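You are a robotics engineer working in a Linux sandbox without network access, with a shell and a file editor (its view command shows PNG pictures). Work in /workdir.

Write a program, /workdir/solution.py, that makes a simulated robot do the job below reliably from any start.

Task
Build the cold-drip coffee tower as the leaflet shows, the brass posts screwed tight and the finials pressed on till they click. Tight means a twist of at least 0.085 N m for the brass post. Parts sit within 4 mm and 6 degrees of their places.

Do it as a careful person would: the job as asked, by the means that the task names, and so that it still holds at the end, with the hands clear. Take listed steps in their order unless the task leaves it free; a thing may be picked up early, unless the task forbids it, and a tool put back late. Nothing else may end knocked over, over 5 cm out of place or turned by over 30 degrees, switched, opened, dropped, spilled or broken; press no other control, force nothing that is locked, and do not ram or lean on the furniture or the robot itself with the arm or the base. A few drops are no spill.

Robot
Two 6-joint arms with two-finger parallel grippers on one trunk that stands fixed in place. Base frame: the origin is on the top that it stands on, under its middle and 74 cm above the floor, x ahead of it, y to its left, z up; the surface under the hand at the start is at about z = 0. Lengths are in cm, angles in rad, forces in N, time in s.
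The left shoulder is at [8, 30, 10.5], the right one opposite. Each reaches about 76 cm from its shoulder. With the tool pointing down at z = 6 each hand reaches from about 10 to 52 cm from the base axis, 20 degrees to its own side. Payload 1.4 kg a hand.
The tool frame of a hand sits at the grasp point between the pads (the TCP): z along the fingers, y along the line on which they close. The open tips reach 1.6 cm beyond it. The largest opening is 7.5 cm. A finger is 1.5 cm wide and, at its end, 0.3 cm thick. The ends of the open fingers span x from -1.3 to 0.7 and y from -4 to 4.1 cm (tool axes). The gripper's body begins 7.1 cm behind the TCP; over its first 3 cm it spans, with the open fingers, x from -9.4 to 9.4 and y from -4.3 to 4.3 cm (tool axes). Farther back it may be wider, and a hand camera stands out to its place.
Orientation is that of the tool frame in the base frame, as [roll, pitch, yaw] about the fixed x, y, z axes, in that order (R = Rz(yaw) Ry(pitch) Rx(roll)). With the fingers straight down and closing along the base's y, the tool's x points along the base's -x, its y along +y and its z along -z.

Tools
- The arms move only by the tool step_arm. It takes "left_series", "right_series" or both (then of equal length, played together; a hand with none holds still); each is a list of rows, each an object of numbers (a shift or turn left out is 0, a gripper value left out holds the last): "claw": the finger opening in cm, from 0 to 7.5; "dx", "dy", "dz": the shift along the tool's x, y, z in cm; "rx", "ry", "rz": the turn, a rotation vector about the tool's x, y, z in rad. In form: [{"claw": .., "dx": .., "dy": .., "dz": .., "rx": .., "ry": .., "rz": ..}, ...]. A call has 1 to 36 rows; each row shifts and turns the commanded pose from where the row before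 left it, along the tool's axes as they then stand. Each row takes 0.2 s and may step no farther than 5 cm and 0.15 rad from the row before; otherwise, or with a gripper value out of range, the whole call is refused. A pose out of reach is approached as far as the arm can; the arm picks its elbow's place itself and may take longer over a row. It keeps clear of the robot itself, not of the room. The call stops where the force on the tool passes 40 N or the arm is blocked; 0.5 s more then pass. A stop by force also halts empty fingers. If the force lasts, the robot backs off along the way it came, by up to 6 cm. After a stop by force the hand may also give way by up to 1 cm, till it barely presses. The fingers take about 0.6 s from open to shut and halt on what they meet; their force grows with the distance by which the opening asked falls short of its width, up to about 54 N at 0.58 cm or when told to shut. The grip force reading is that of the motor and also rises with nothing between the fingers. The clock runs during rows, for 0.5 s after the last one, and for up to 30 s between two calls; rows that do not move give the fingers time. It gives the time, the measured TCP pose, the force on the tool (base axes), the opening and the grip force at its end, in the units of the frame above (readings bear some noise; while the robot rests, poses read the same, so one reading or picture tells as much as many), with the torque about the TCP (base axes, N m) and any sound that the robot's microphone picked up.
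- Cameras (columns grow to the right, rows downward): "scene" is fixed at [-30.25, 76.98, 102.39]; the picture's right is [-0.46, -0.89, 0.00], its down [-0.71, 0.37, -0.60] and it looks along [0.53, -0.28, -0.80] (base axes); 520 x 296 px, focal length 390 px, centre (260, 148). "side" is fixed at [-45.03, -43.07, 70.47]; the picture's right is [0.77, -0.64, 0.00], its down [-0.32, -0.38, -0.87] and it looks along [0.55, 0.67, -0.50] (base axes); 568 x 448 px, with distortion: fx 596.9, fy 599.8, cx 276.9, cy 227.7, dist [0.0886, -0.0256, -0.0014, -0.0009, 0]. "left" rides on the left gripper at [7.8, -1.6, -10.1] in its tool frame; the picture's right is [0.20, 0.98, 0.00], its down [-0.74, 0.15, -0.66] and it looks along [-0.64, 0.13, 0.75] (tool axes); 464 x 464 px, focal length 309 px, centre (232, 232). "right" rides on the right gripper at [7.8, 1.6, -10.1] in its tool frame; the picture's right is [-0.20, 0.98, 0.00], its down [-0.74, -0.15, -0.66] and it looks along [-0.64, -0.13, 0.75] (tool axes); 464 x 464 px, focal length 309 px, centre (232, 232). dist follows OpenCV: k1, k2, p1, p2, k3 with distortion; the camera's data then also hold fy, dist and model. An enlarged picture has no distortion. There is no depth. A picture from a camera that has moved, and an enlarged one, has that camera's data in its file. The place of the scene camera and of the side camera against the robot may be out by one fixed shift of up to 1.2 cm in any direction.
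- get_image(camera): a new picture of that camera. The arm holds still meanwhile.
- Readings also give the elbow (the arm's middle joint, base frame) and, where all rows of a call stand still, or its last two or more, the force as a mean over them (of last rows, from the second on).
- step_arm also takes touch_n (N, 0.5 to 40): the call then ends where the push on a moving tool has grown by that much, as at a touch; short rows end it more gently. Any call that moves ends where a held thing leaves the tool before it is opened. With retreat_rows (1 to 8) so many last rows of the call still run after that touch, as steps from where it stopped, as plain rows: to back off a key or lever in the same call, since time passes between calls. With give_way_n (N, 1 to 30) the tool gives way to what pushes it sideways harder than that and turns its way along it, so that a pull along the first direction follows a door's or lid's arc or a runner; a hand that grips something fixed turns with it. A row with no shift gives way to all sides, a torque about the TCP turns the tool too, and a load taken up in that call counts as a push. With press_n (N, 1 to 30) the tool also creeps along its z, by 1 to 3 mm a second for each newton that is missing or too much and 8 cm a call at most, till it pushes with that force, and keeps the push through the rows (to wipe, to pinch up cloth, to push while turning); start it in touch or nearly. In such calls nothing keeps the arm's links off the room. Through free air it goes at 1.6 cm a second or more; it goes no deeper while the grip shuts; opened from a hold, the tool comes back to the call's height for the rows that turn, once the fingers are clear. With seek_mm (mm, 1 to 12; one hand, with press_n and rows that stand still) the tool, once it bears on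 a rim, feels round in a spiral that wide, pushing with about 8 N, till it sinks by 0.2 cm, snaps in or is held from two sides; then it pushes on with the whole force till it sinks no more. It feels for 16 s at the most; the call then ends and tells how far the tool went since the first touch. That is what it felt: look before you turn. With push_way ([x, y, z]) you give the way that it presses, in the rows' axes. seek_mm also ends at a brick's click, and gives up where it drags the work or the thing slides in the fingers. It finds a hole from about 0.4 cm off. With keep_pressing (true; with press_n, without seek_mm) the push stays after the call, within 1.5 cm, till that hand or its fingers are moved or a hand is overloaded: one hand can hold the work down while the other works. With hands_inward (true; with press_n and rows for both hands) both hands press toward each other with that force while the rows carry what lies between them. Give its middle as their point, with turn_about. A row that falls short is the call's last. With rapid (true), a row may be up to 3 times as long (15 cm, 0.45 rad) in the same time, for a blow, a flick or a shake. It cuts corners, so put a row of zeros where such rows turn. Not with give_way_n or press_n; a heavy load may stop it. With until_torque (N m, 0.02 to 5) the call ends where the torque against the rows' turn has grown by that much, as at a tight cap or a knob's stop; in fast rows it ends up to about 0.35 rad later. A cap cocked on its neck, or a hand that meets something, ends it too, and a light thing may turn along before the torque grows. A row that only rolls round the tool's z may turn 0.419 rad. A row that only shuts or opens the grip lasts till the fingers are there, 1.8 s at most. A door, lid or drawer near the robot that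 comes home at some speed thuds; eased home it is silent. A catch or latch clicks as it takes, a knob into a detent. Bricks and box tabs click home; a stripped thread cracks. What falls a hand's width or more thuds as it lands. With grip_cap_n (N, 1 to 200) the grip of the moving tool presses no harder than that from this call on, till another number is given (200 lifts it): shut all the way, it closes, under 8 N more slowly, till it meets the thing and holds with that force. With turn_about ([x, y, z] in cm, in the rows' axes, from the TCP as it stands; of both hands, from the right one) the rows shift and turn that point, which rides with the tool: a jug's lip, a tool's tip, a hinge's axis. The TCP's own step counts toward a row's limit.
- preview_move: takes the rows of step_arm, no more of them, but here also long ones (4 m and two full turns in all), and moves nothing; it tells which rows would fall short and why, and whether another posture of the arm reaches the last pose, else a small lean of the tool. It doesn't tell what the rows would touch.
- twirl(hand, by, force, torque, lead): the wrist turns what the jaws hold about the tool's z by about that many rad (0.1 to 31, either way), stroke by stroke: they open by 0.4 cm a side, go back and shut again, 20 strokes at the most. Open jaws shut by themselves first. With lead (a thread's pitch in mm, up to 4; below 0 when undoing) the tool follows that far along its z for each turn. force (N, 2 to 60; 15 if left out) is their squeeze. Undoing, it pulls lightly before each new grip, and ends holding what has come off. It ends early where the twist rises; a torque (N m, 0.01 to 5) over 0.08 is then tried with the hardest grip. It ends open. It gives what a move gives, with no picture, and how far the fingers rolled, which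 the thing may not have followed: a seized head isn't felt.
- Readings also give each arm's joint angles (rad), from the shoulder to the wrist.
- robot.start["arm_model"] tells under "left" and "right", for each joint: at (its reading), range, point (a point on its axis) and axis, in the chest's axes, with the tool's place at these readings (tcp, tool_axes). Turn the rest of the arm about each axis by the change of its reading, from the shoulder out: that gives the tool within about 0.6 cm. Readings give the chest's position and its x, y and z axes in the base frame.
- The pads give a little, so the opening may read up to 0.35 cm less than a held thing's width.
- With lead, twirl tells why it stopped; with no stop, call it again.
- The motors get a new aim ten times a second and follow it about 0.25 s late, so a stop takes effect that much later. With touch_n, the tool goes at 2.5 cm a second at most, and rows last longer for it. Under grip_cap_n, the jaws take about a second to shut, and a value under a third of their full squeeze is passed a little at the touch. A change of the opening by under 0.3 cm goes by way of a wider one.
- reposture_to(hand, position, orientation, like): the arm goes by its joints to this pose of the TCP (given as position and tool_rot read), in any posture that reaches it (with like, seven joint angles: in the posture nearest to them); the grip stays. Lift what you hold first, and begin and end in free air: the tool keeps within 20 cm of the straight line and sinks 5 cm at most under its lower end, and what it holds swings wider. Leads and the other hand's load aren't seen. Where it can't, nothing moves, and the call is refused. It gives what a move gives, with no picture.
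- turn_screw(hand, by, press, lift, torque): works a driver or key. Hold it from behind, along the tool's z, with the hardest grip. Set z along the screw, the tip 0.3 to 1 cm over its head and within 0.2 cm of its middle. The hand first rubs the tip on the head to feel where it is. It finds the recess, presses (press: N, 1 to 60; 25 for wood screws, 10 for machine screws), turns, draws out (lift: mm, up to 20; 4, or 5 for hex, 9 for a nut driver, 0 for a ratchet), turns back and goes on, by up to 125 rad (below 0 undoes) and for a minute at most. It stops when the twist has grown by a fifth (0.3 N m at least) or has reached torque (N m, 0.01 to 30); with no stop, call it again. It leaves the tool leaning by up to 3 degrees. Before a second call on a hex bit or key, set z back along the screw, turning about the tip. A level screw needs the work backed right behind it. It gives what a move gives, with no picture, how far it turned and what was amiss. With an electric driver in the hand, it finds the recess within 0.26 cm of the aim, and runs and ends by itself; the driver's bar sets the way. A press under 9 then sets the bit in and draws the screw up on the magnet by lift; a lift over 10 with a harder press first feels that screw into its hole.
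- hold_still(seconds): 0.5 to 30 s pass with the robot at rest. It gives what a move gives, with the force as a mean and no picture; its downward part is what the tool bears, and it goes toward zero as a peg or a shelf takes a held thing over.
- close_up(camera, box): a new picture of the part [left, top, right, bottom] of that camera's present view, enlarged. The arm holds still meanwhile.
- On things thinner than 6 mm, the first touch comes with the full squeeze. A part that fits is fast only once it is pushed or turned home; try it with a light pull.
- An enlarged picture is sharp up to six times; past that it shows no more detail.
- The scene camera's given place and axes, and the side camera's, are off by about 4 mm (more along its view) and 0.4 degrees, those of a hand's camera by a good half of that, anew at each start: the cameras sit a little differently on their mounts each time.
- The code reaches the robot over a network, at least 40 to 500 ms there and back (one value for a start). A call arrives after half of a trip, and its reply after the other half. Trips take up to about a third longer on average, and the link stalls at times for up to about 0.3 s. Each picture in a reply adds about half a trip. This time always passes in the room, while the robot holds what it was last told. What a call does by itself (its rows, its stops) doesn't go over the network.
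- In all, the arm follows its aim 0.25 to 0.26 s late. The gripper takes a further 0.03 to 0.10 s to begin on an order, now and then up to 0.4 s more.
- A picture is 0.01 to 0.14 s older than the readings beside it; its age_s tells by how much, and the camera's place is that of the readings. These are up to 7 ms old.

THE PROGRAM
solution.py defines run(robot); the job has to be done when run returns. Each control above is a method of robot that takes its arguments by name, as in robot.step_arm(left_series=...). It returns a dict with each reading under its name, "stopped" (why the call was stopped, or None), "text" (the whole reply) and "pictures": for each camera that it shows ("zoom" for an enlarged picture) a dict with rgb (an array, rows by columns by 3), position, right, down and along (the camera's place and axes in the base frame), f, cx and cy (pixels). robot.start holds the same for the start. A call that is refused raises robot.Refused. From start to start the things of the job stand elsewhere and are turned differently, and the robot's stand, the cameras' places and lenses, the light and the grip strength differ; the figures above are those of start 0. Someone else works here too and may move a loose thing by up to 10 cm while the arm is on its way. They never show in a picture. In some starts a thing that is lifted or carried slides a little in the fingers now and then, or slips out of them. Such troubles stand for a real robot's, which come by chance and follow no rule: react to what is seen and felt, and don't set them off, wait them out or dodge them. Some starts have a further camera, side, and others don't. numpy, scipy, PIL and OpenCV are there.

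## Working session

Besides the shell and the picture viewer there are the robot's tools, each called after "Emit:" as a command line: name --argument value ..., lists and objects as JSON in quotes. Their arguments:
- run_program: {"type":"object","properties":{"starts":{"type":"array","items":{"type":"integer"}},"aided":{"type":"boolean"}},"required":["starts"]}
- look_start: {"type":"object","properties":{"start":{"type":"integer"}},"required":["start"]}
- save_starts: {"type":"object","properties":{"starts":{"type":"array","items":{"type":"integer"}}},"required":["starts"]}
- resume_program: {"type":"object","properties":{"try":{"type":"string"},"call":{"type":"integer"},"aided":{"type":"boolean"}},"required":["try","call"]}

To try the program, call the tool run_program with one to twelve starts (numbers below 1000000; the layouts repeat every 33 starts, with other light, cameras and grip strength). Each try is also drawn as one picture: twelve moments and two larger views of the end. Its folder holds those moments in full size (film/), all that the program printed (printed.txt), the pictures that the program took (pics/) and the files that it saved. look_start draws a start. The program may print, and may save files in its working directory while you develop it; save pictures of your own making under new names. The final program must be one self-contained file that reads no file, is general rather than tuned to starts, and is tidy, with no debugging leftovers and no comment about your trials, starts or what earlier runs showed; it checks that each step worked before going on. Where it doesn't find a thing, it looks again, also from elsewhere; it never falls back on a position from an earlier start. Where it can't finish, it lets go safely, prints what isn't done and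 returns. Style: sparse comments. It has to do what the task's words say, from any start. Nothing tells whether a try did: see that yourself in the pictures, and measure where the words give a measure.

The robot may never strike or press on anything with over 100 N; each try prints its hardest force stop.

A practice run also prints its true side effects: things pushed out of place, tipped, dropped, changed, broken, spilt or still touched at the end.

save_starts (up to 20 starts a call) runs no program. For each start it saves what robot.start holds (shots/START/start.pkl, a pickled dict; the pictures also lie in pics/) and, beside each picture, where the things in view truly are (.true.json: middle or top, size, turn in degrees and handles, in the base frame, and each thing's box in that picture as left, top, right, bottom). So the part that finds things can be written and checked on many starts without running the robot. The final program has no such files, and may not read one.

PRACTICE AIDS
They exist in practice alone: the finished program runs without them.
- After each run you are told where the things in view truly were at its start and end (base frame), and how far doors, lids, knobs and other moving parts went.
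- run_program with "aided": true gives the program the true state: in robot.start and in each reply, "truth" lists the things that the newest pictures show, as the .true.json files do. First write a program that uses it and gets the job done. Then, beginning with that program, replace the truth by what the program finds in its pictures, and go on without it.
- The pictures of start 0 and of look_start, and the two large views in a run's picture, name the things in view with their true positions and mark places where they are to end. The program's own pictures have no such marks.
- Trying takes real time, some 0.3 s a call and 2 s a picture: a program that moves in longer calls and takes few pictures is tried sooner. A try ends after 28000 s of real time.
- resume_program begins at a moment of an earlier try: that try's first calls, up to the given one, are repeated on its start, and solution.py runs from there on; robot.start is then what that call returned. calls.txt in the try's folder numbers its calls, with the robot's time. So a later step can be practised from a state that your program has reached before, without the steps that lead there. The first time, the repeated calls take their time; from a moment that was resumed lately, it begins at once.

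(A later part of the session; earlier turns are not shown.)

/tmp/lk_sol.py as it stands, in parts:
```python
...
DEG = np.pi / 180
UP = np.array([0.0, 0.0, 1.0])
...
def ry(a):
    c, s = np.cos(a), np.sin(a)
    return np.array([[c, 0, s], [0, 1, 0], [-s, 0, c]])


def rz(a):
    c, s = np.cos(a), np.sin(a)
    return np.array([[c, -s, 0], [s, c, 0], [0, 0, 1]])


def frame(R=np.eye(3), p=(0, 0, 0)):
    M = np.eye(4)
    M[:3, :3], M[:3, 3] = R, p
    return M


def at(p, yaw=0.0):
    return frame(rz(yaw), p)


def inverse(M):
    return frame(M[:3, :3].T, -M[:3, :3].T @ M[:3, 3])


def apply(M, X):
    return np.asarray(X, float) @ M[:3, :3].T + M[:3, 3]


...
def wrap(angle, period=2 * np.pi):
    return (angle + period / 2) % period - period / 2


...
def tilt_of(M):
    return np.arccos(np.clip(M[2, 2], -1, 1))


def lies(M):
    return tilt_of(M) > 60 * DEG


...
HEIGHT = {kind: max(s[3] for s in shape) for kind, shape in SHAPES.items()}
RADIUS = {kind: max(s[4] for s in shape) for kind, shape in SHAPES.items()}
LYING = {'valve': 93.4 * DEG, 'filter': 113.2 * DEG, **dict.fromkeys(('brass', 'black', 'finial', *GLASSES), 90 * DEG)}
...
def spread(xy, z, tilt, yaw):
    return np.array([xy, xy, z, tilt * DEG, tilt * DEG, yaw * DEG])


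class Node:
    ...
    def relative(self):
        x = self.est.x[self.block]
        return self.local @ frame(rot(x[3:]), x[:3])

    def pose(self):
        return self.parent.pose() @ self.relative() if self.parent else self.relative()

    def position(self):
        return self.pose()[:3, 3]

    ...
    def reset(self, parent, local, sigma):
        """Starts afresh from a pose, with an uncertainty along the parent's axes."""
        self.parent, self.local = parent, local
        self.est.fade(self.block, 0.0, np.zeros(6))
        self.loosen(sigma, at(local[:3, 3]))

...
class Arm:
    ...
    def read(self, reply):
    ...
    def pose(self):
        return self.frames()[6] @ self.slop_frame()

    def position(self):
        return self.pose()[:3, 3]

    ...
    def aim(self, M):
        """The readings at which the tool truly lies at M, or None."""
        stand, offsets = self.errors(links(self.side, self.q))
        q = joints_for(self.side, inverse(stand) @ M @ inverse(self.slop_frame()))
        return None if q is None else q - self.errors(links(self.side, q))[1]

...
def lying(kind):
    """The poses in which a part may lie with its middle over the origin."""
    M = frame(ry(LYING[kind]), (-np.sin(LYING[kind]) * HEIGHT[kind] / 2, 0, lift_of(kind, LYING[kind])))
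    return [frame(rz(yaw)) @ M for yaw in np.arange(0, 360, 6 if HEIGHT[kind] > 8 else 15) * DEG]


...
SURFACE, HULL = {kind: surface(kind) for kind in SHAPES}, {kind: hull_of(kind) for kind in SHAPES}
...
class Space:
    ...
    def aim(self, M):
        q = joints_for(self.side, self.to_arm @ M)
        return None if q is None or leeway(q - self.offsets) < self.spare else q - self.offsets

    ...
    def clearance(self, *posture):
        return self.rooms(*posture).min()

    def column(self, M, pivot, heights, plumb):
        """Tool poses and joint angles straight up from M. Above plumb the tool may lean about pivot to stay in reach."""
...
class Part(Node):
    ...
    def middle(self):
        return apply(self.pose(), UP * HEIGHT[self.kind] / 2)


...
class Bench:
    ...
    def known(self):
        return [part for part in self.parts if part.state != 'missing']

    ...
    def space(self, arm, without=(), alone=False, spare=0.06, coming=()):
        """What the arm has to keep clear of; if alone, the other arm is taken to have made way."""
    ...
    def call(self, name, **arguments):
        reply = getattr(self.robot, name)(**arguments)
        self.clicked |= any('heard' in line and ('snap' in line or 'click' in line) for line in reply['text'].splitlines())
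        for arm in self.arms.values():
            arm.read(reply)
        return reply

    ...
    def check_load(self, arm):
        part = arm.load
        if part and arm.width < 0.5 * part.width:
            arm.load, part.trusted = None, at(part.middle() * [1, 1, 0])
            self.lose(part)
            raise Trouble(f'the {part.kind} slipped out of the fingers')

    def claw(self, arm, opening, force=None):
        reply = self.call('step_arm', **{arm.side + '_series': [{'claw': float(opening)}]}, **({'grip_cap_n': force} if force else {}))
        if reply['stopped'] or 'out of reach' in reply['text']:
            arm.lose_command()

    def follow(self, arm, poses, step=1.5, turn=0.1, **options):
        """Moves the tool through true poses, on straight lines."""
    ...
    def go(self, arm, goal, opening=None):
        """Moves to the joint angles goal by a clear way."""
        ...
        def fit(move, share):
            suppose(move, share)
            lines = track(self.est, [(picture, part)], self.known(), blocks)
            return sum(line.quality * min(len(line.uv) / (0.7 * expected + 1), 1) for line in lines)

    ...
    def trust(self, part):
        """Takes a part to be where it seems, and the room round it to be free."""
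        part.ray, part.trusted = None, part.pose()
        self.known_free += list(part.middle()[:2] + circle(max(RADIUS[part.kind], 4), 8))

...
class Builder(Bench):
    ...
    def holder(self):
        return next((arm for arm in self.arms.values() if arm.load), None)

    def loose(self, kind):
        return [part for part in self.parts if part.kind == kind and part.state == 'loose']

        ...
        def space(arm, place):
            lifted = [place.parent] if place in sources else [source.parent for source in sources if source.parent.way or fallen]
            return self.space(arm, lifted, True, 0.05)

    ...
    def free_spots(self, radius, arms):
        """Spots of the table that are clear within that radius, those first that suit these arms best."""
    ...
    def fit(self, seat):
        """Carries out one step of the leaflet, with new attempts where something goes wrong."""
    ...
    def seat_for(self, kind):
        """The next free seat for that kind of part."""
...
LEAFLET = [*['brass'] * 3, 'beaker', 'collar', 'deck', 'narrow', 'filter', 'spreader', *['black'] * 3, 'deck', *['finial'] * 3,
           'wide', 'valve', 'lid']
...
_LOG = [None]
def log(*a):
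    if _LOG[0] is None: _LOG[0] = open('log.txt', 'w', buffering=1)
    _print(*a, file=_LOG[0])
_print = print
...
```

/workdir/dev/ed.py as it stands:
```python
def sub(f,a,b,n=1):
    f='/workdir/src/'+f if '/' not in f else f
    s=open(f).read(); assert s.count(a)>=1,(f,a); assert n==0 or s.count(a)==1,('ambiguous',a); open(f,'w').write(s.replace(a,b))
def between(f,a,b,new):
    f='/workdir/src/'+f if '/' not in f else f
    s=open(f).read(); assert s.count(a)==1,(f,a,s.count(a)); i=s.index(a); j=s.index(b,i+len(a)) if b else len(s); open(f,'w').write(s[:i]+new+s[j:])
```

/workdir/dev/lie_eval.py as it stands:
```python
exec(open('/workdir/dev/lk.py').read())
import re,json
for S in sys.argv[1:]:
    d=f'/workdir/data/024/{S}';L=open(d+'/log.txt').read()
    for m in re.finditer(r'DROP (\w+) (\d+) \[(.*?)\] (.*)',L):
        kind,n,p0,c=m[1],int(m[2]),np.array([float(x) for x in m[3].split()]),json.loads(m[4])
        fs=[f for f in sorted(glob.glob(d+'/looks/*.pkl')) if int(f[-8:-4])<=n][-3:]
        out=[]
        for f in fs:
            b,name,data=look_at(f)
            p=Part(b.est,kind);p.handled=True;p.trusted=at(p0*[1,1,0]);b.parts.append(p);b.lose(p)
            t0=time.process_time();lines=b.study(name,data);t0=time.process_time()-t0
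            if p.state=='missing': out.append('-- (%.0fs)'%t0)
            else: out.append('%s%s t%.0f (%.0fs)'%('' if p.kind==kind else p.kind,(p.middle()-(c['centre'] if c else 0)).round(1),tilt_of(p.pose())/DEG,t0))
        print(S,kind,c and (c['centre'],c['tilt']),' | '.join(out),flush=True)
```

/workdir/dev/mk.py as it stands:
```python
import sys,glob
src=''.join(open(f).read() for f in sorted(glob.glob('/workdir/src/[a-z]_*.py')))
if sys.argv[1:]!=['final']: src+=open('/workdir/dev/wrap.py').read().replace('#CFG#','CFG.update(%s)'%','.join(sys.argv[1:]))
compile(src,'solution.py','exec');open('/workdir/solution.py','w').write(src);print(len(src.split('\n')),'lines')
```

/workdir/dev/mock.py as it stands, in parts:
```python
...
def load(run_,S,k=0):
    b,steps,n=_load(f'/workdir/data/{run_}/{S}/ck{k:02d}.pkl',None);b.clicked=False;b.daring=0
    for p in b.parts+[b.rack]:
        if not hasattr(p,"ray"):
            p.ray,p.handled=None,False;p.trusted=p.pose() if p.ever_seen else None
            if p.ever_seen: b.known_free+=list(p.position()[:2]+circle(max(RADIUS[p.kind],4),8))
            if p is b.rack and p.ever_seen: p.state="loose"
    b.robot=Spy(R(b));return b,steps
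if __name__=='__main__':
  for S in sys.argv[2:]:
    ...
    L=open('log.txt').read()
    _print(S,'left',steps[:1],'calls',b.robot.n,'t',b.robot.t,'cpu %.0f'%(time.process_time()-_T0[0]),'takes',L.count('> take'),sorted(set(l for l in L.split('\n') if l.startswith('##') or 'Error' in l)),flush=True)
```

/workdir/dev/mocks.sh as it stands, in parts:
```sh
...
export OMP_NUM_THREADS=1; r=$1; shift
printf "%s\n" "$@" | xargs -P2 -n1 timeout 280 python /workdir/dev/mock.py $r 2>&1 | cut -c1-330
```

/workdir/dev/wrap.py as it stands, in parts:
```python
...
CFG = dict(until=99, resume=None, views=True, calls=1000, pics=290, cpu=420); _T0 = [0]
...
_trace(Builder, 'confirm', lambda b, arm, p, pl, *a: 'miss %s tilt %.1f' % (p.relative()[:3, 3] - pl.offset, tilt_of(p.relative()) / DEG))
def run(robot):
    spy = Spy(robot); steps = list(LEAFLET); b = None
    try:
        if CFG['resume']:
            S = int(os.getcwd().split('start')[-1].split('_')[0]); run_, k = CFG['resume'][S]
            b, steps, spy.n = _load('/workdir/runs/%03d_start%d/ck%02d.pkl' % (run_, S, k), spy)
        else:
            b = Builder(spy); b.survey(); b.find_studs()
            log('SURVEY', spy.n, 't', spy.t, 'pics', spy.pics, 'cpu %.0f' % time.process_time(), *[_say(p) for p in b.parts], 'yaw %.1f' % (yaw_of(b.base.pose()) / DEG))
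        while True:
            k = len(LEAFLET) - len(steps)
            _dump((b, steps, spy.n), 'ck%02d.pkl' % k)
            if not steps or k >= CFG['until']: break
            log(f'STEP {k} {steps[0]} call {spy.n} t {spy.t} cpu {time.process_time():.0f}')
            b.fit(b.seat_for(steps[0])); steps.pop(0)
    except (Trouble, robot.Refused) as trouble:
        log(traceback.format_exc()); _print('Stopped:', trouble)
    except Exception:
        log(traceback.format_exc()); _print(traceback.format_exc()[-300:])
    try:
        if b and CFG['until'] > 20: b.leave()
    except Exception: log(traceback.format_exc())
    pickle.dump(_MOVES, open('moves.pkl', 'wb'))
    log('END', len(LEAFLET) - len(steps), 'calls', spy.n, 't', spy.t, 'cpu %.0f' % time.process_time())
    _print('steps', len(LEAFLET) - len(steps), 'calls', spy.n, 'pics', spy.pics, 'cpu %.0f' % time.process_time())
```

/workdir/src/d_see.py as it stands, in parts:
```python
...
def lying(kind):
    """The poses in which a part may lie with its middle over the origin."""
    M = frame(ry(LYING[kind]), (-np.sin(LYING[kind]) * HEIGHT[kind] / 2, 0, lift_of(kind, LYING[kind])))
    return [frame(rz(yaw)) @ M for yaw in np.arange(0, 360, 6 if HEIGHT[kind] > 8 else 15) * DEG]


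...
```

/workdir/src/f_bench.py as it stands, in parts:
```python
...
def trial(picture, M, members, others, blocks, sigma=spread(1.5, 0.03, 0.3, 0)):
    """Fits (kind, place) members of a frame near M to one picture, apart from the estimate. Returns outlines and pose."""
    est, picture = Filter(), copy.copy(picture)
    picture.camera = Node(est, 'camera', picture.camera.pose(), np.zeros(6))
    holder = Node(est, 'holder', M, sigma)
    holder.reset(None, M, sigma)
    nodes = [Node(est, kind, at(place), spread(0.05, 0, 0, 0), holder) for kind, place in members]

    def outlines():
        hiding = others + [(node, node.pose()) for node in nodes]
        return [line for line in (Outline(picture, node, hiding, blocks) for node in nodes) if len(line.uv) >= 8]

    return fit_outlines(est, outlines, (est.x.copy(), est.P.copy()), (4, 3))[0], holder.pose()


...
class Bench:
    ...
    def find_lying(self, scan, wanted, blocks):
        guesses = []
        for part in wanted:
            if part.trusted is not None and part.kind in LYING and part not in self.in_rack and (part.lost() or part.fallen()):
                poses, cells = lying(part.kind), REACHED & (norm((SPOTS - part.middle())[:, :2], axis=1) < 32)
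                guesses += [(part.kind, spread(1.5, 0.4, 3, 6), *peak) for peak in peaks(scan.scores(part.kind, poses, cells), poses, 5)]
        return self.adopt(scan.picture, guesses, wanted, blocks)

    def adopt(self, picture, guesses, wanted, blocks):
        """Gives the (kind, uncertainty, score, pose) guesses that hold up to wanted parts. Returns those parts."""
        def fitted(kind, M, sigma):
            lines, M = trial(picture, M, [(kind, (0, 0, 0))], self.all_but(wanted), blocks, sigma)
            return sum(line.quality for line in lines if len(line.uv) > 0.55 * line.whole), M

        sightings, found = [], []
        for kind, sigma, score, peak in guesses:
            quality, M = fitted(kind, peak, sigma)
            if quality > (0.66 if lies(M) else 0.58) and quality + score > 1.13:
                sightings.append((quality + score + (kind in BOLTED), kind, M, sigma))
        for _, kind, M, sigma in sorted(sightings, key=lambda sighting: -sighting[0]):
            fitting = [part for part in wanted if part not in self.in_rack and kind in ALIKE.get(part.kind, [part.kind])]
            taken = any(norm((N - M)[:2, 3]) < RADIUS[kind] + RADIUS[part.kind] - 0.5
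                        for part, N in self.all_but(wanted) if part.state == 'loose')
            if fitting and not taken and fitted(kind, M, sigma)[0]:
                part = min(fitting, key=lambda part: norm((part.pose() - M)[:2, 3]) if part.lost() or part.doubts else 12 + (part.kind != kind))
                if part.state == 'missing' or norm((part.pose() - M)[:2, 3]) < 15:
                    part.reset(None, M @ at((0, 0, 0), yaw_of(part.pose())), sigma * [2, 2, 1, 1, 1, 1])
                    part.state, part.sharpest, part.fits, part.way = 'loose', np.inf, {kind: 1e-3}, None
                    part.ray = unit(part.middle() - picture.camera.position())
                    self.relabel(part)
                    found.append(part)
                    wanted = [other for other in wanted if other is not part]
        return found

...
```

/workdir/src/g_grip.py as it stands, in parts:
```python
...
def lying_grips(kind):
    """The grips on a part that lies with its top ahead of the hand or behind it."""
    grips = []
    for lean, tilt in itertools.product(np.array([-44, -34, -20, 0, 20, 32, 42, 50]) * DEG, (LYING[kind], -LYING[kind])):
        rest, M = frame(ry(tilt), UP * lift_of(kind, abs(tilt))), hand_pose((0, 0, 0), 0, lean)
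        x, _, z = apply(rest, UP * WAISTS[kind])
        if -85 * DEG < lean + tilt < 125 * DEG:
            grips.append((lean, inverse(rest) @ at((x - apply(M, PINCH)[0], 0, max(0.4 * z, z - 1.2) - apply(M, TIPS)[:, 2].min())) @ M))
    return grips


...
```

View /tmp/a.png

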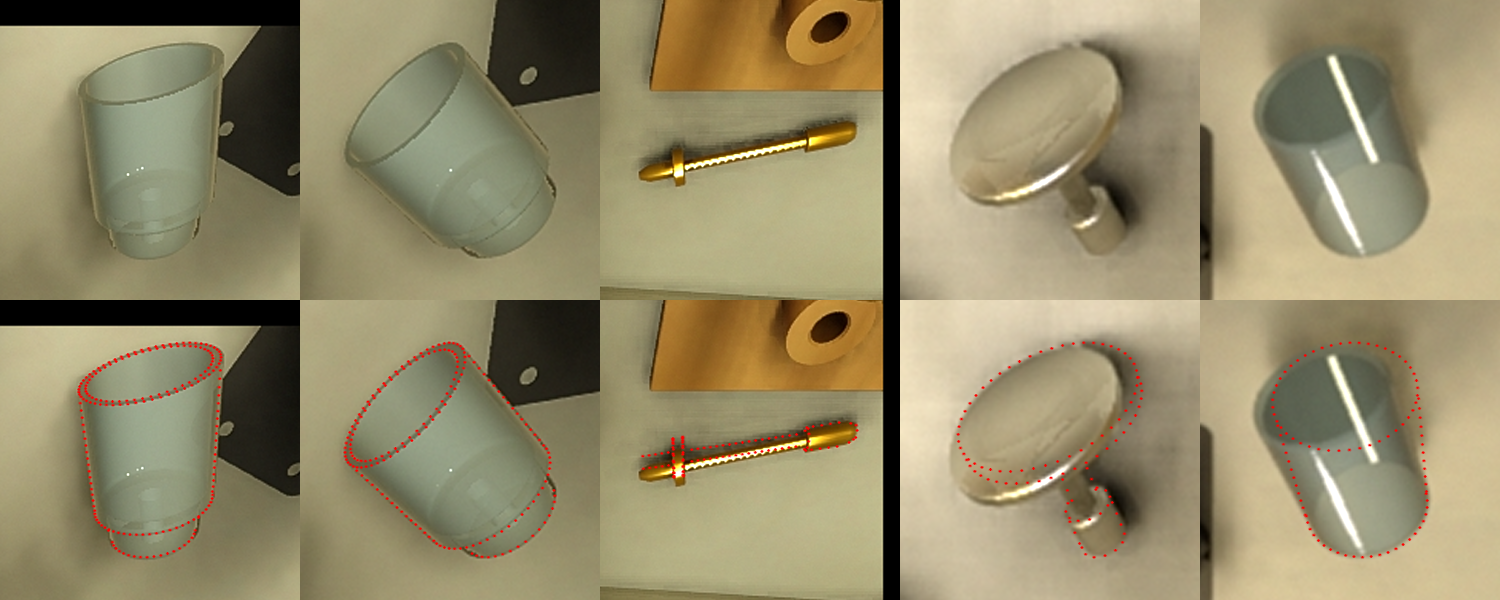

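```bash
cd /workdir && export OMP_NUM_THREADS=1 && cat > /tmp/e3.py <<'E'
exec(open('/workdir/dev/ed.py').read())
sub('f_bench.py','''(est.x.copy(), est.P.copy()), (4, 3))[0], holder.pose()''','''(est.x.copy(), est.P.copy()), (9, 6, 4, 3) if lies(M) else (4, 3))[0], holder.pose()''')
sub('d_see.py','6 if HEIGHT[kind] > 8 else 15','4 if HEIGHT[kind] > 8 else 10')
sub('f_bench.py','poses, cells), poses, 5)]','poses, cells), poses, 8)]')
sub('f_bench.py','''            if quality > (0.66 if lies(M) else 0.58) and quality + score > 1.13:''','''            if quality > 0.58 and quality + score > 1.13 or quality > 0.68 and lies(M):''')
sub('/workdir/dev/lie_eval.py',"        fs=[f for f","        if c and c['tilt']<45 or not c and S!='32': continue\n        fs=[f for f")
E
python /tmp/e3.py; (python dev/lie_eval.py 25 26 27 28 > /tmp/o1 2>&1 & python dev/lie_eval.py 29 30 31 32 > /tmp/o2 2>&1; wait); cat /tmp/o1 /tmp/o2 | sed 's/  */ /g'
```

```text
25 beaker ([15.5, -17.4, 2.8], 90) [-0.4 -0.7 -0. ] t89 (4s) | [-0.2 -0.7 -0.1] t88 (3s) | [-0.3 -0.9 -0.3] t88 (3s)
26 valve ([13.9, 13.3, 0.8], 93) -- (2s) | [ 0. 0.1 -0. ] t92 (4s) | [ 0. 0.1 -0. ] t93 (4s)
27 valve ([24.4, 13.4, 0.8], 93) -- (3s) | [-0.1 0.1 -0. ] t93 (5s) | [-0.1 0.2 0.1] t93 (3s)
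28 narrow ([11.0, 40.9, 2.4], 90) -- (1s) | [ 0.3 0.5 -0.2] t89 (2s) | [ 0.3 0.5 -0. ] t90 (2s)
29 beaker ([4.4, 16.4, 2.8], 90) -- (2s) | [-0.2 0.4 -0.2] t91 (3s) | [-0.5 0.6 -0.2] t88 (2s)
30 valve ([24.7, 57.6, 0.8], 93) [-0.6 0. -0.2] t95 (6s) | -- (3s) | [-0.6 -0.2 -0. ] t94 (4s)
31 filter ([20.2, 6.7, 1.2], 113) [-0. -0.4 -0.6] t115 (5s) | [ 0.1 -0.1 -0.4] t114 (4s) | [ 0.2 -0.2 -0.4] t114 (4s)
31 valve ([12.2, 54.7, 0.8], 93) [-0.1 0.6 -0.2] t92 (1s) | [-0.2 0.6 -0.3] t92 (1s) | [-0.1 0.4 -0.2] t92 (2s)
32 finial None -- (1s) | -- (1s) | [43.6 47.5 0.7] t90 (1s)
32 finial ([43.2, 47.3, 0.9], 90) [ 19.8 -23.7 0. ] t0 (1s) | [-11.8 -62.3 0.9] t0 (0s) | -- (0s)
```

```bash
cd /workdir && export OMP_NUM_THREADS=1 && cat > dev/mock_lie.py <<'E'
"""mock_lie.py seed count : parts laid down at random, kinematic dry run of that step"""
import sys;seed,count=int(sys.argv[1]),int(sys.argv[2]);kinds=sys.argv[3:]
exec(open('/workdir/dev/mock.py').read().split("if __name__")[0])
os.makedirs(f'/tmp/mlie{seed}',exist_ok=True);os.chdir(f'/tmp/mlie{seed}')
for n in range(count):
    rng=np.random.default_rng(seed*1000+n)
    kind=(kinds or list(LYING))[n%len(kinds or LYING)];k=rng.choice([i for i,x in enumerate(LEAFLET) if x==kind])
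    f=rng.choice(sorted(glob.glob('/workdir/data/02[23]/*/ck%02d.pkl'%k))) if (glob:=__import__('glob')) else 0
    _LOG[0]=open(f'log{n}.txt','w',buffering=1);_T0[0]=time.process_time()
    b,steps=load(f.split('/')[-3],f.split('/')[-2],k)
    if not b.loose(kind): continue
    p=b.loose(kind)[0];src=p.position();b.in_rack.pop(p,None);p.state='held';sp=b.space(b.arms['left'],alone=True);p.state='loose'
    for _ in range(500):
        c=src+rng.random()*0.6*(b.base.position()-src)+rng.normal(size=3)*6;M=at(c*[1,1,0])@lying(kind)[rng.integers(len(lying(kind)))]
        X=apply(M,SURFACE[kind])
        if (KDTree(X).query(sp.points)[0]-sp.radii).min()>0.3 and c[0]>2 and (X[:,:2]@sp.fence[:,:2].T+sp.fence[:,2]).max()<3 and not any(norm((o.position()-c)[:2])<RADIUS[o.kind] for o in b.known() if o is not p): break
    p.reset(None,M,spread(.1,.05,.3,1));p.handled=True;b.trust(p);ok='ok'
    gap=(KDTree(X).query(sp.points)[0]-sp.radii).min()
    try: b.fit(b.seat_for(kind))
    except Exception as e: log(traceback.format_exc());ok='FAIL '+repr(e)[:60]
    L=open(f'log{n}.txt').read()
    _print(n,f.split('/')[-2],kind,c[:2].round(0),'yaw %.0f gap %.1f'%(np.arctan2(M[1,2],M[0,2])/DEG,gap),ok,'takes',L.count('> take'),'setb',b.setbacks,'cpu %.0f'%(time.process_time()-_T0[0]),' '.join(__import__('re').findall(r'> (?:take|set_down) St\(. \w+ h-?\d+ lean(-?\d+).*?\)(?: tilt\d+)?',L)),flush=True)
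E
(timeout 500 python dev/mock_lie.py 1 16 > /tmp/o1 2>&1 & timeout 500 python dev/mock_lie.py 2 16 > /tmp/o2 2>&1; wait); cat /tmp/o1 /tmp/o2 | sed 's/  */ /g' | cut -c1-200
```

```text
0 17 valve [37. 59.] yaw -176 gap 0.3 ok takes 2 setb 0 cpu 2 -73 -73 93 93
1 23 filter [15. 24.] yaw -140 gap 3.0 ok takes 4 setb 4 cpu 29 113 113 79 79 34 34 34 34
2 7 brass [29. 47.] yaw -172 gap 1.3 ok takes 2 setb 0 cpu 3 -40 -40 28 28
3 4 black [11. 6.] yaw 168 gap 1.4 ok takes 2 setb 0 cpu 3 -58 -58 28 28
4 15 finial [50. 1.] yaw -30 gap 8.1 FAIL Trouble('no way to carry the finial') takes 0 setb 12 cpu 33 
5 9 beaker [27. 17.] yaw 120 gap 1.9 ok takes 2 setb 0 cpu 3 -48 -48 0 -0
6 14 narrow [14. -2.] yaw -10 gap 4.0 ok takes 2 setb 0 cpu 2 56 56 45 45
7 15 wide [24. 19.] yaw 60 gap 3.2 ok takes 2 setb 0 cpu 1 56 56 40 40
8 18 valve [26. 24.] yaw 68 gap 2.4 ok takes 1 setb 0 cpu 1 73 73
9 18 filter [57. 9.] yaw 20 gap 11.1 FAIL Trouble('no way to carry the filter') takes 0 setb 12 cpu 14 
10 12 brass [42. 44.] yaw -4 gap 0.5 FAIL Trouble('no way to carry the brass') takes 0 setb 12 cpu 17 
11 6 black [18. 50.] yaw 160 gap 1.8 ok takes 2 setb 0 cpu 2 -58 -58 28 28
12 18 finial [33. 4.] yaw -70 gap 3.3 ok takes 2 setb 0 cpu 3 -40 -40 28 28
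13 2 beaker [34. -7.] yaw -80 gap 0.9 ok takes 3 setb 0 cpu 7 -48 -48 22 22 4 4
14 15 narrow [32. -8.] yaw 150 gap 3.5 ok takes 2 setb 0 cpu 1 -48 -48 40 40
15 19 wide [ 40. -43.] yaw -50 gap 10.8 ok takes 3 setb 0 cpu 2 110 110 56 56 34 34
0 17 valve [33. 51.] yaw -4 gap 1.3 ok takes 1 setb 0 cpu 1 93 93
1 1 filter [34. -1.] yaw 150 gap 4.4 ok takes 2 setb 0 cpu 4 -63 -63 45 45
2 22 brass [54. 23.] yaw 52 gap 4.5 ok takes 3 setb 0 cpu 6 110 110 56 56 22 22
3 6 black [15. 62.] yaw -128 gap 1.8 ok takes 2 setb 0 cpu 2 -48 -48 28 28
4 20 finial [ 29. -46.] yaw 0 gap 19.7 ok takes 4 setb 0 cpu 12 110 110 70 70 22 22 34 34
5 6 beaker [38. 24.] yaw -110 gap 0.3 ok takes 2 setb 0 cpu 3 -48 -48 0 -0
6 3 narrow [ 35. -31.] yaw 70 gap 1.3 ok takes 3 setb 0 cpu 3 90 90 56 56 22 22
7 18 wide [25. 6.] yaw -40 gap 1.8 ok takes 2 setb 0 cpu 1 -40 -40 40 40
8 23 valve [39. 35.] yaw -40 gap 0.7 ok takes 2 setb 0 cpu 2 113 113 73 73
9 23 filter [21. 19.] yaw -90 gap 2.5 ok takes 2 setb 0 cpu 6 -71 -71 28 28
10 4 brass [30. 21.] yaw 68 gap 0.9 ok takes 2 setb 0 cpu 4 -58 -58 34 34
11 19 black [33. 18.] yaw 96 gap 1.2 ok takes 2 setb 0 cpu 2 -58 -58 22 22
12 17 finial [19. 25.] yaw -90 gap 7.8 ok takes 2 setb 0 cpu 3 -40 -40 28 28
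13 9 beaker [26. 8.] yaw 90 gap 3.8 ok takes 2 setb 0 cpu 3 -48 -48 4 4
14 8 narrow [38. 1.] yaw -30 gap 4.7 ok takes 3 setb 0 cpu 3 110 110 56 56 22 22
15 23 wide [32. -3.] yaw 180 gap 8.8 ok takes 2 setb 0 cpu 1 -40 -40 56 56
```

```bash
cd /workdir && cat > /tmp/e3.py <<'E'
exec(open('/workdir/dev/ed.py').read())
sub('g_grip.py',"        if -85 * DEG < lean + tilt < 125 * DEG:","        if kind != 'filter' or -85 * DEG < lean + tilt < 125 * DEG:  # else the fingers meet its disc")
sub('/workdir/dev/wrap.py',"def run(robot):",'''_take = Builder.take
_DROP = dict(steps=set(), k=-1)
def take(b, station):
    _take(b, station)
    if _DROP['k'] not in _DROP['steps'] or station.place.kind != LEAFLET[_DROP['k']]: return
    _DROP['steps'].discard(_DROP['k']); arm = station.arm; part = arm.load; rng = np.random.default_rng(b.robot.n)
    space, load = b.space(arm), (part.kind, part.relative())
    spots = [s for s in b.free_spots(5, [arm]) if s[0] > 17][:8] or b.free_spots(2, [arm])
    for _ in range(3000):
        tilt = rng.uniform(*{'finial': (70, 110), 'filter': (100, 140)}.get(part.kind, (50, 90))) * DEG
        N = at(spots[rng.integers(len(spots))] + UP * rng.uniform(4, 9), rng.uniform(0, 6.3)) @ frame(ry(tilt) @ rz(rng.uniform(0, 6.3))) @ at(-UP * HEIGHT[part.kind] / 2)
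        q = space.aim(N @ inverse(load[1]))
        if q is not None and abs((N @ inverse(load[1]))[2, 1]) < 0.5 and space.clearance(q, 7.5, load) > 1.2:
            try: b.go(arm, q); break
            except Trouble: pass
    log('INJECT', part.kind, part.middle(), 'tilt %.0f' % (tilt_of(part.pose()) / DEG))
    b.claw(arm, min(arm.width + 2.5, 7.5)); b.call('hold_still', seconds=1.5)
    load, arm.load = arm.load, None
    way = b.space(arm, spare=0).column(arm.pose(), arm.position(), [3, 7], -1)
    if way: b.follow(arm, [p for p, _ in way])
    b.claw(arm, 0); arm.load = load; b.check_load(arm)
Builder.take = take
def run(robot):
    if CFG.get('drops'):
        S = int(os.getcwd().split('start')[-1].split('_')[0]); rng = np.random.default_rng(S)
        kinds = rng.choice(CFG.get('kinds') or list(LYING), CFG['drops'], replace=False)
        _DROP['steps'] = {int(rng.choice([i for i, x in enumerate(LEAFLET) if x == k])) for k in kinds}''')
sub('/workdir/dev/wrap.py',"            b.fit(b.seat_for(steps[0])); steps.pop(0)","            _DROP['k'] = k; b.fit(b.seat_for(steps[0])); steps.pop(0)")
E
python /tmp/e3.py; python dev/mk.py calls=1200 pics=380 cpu=700
```

```text
2441 lines
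```

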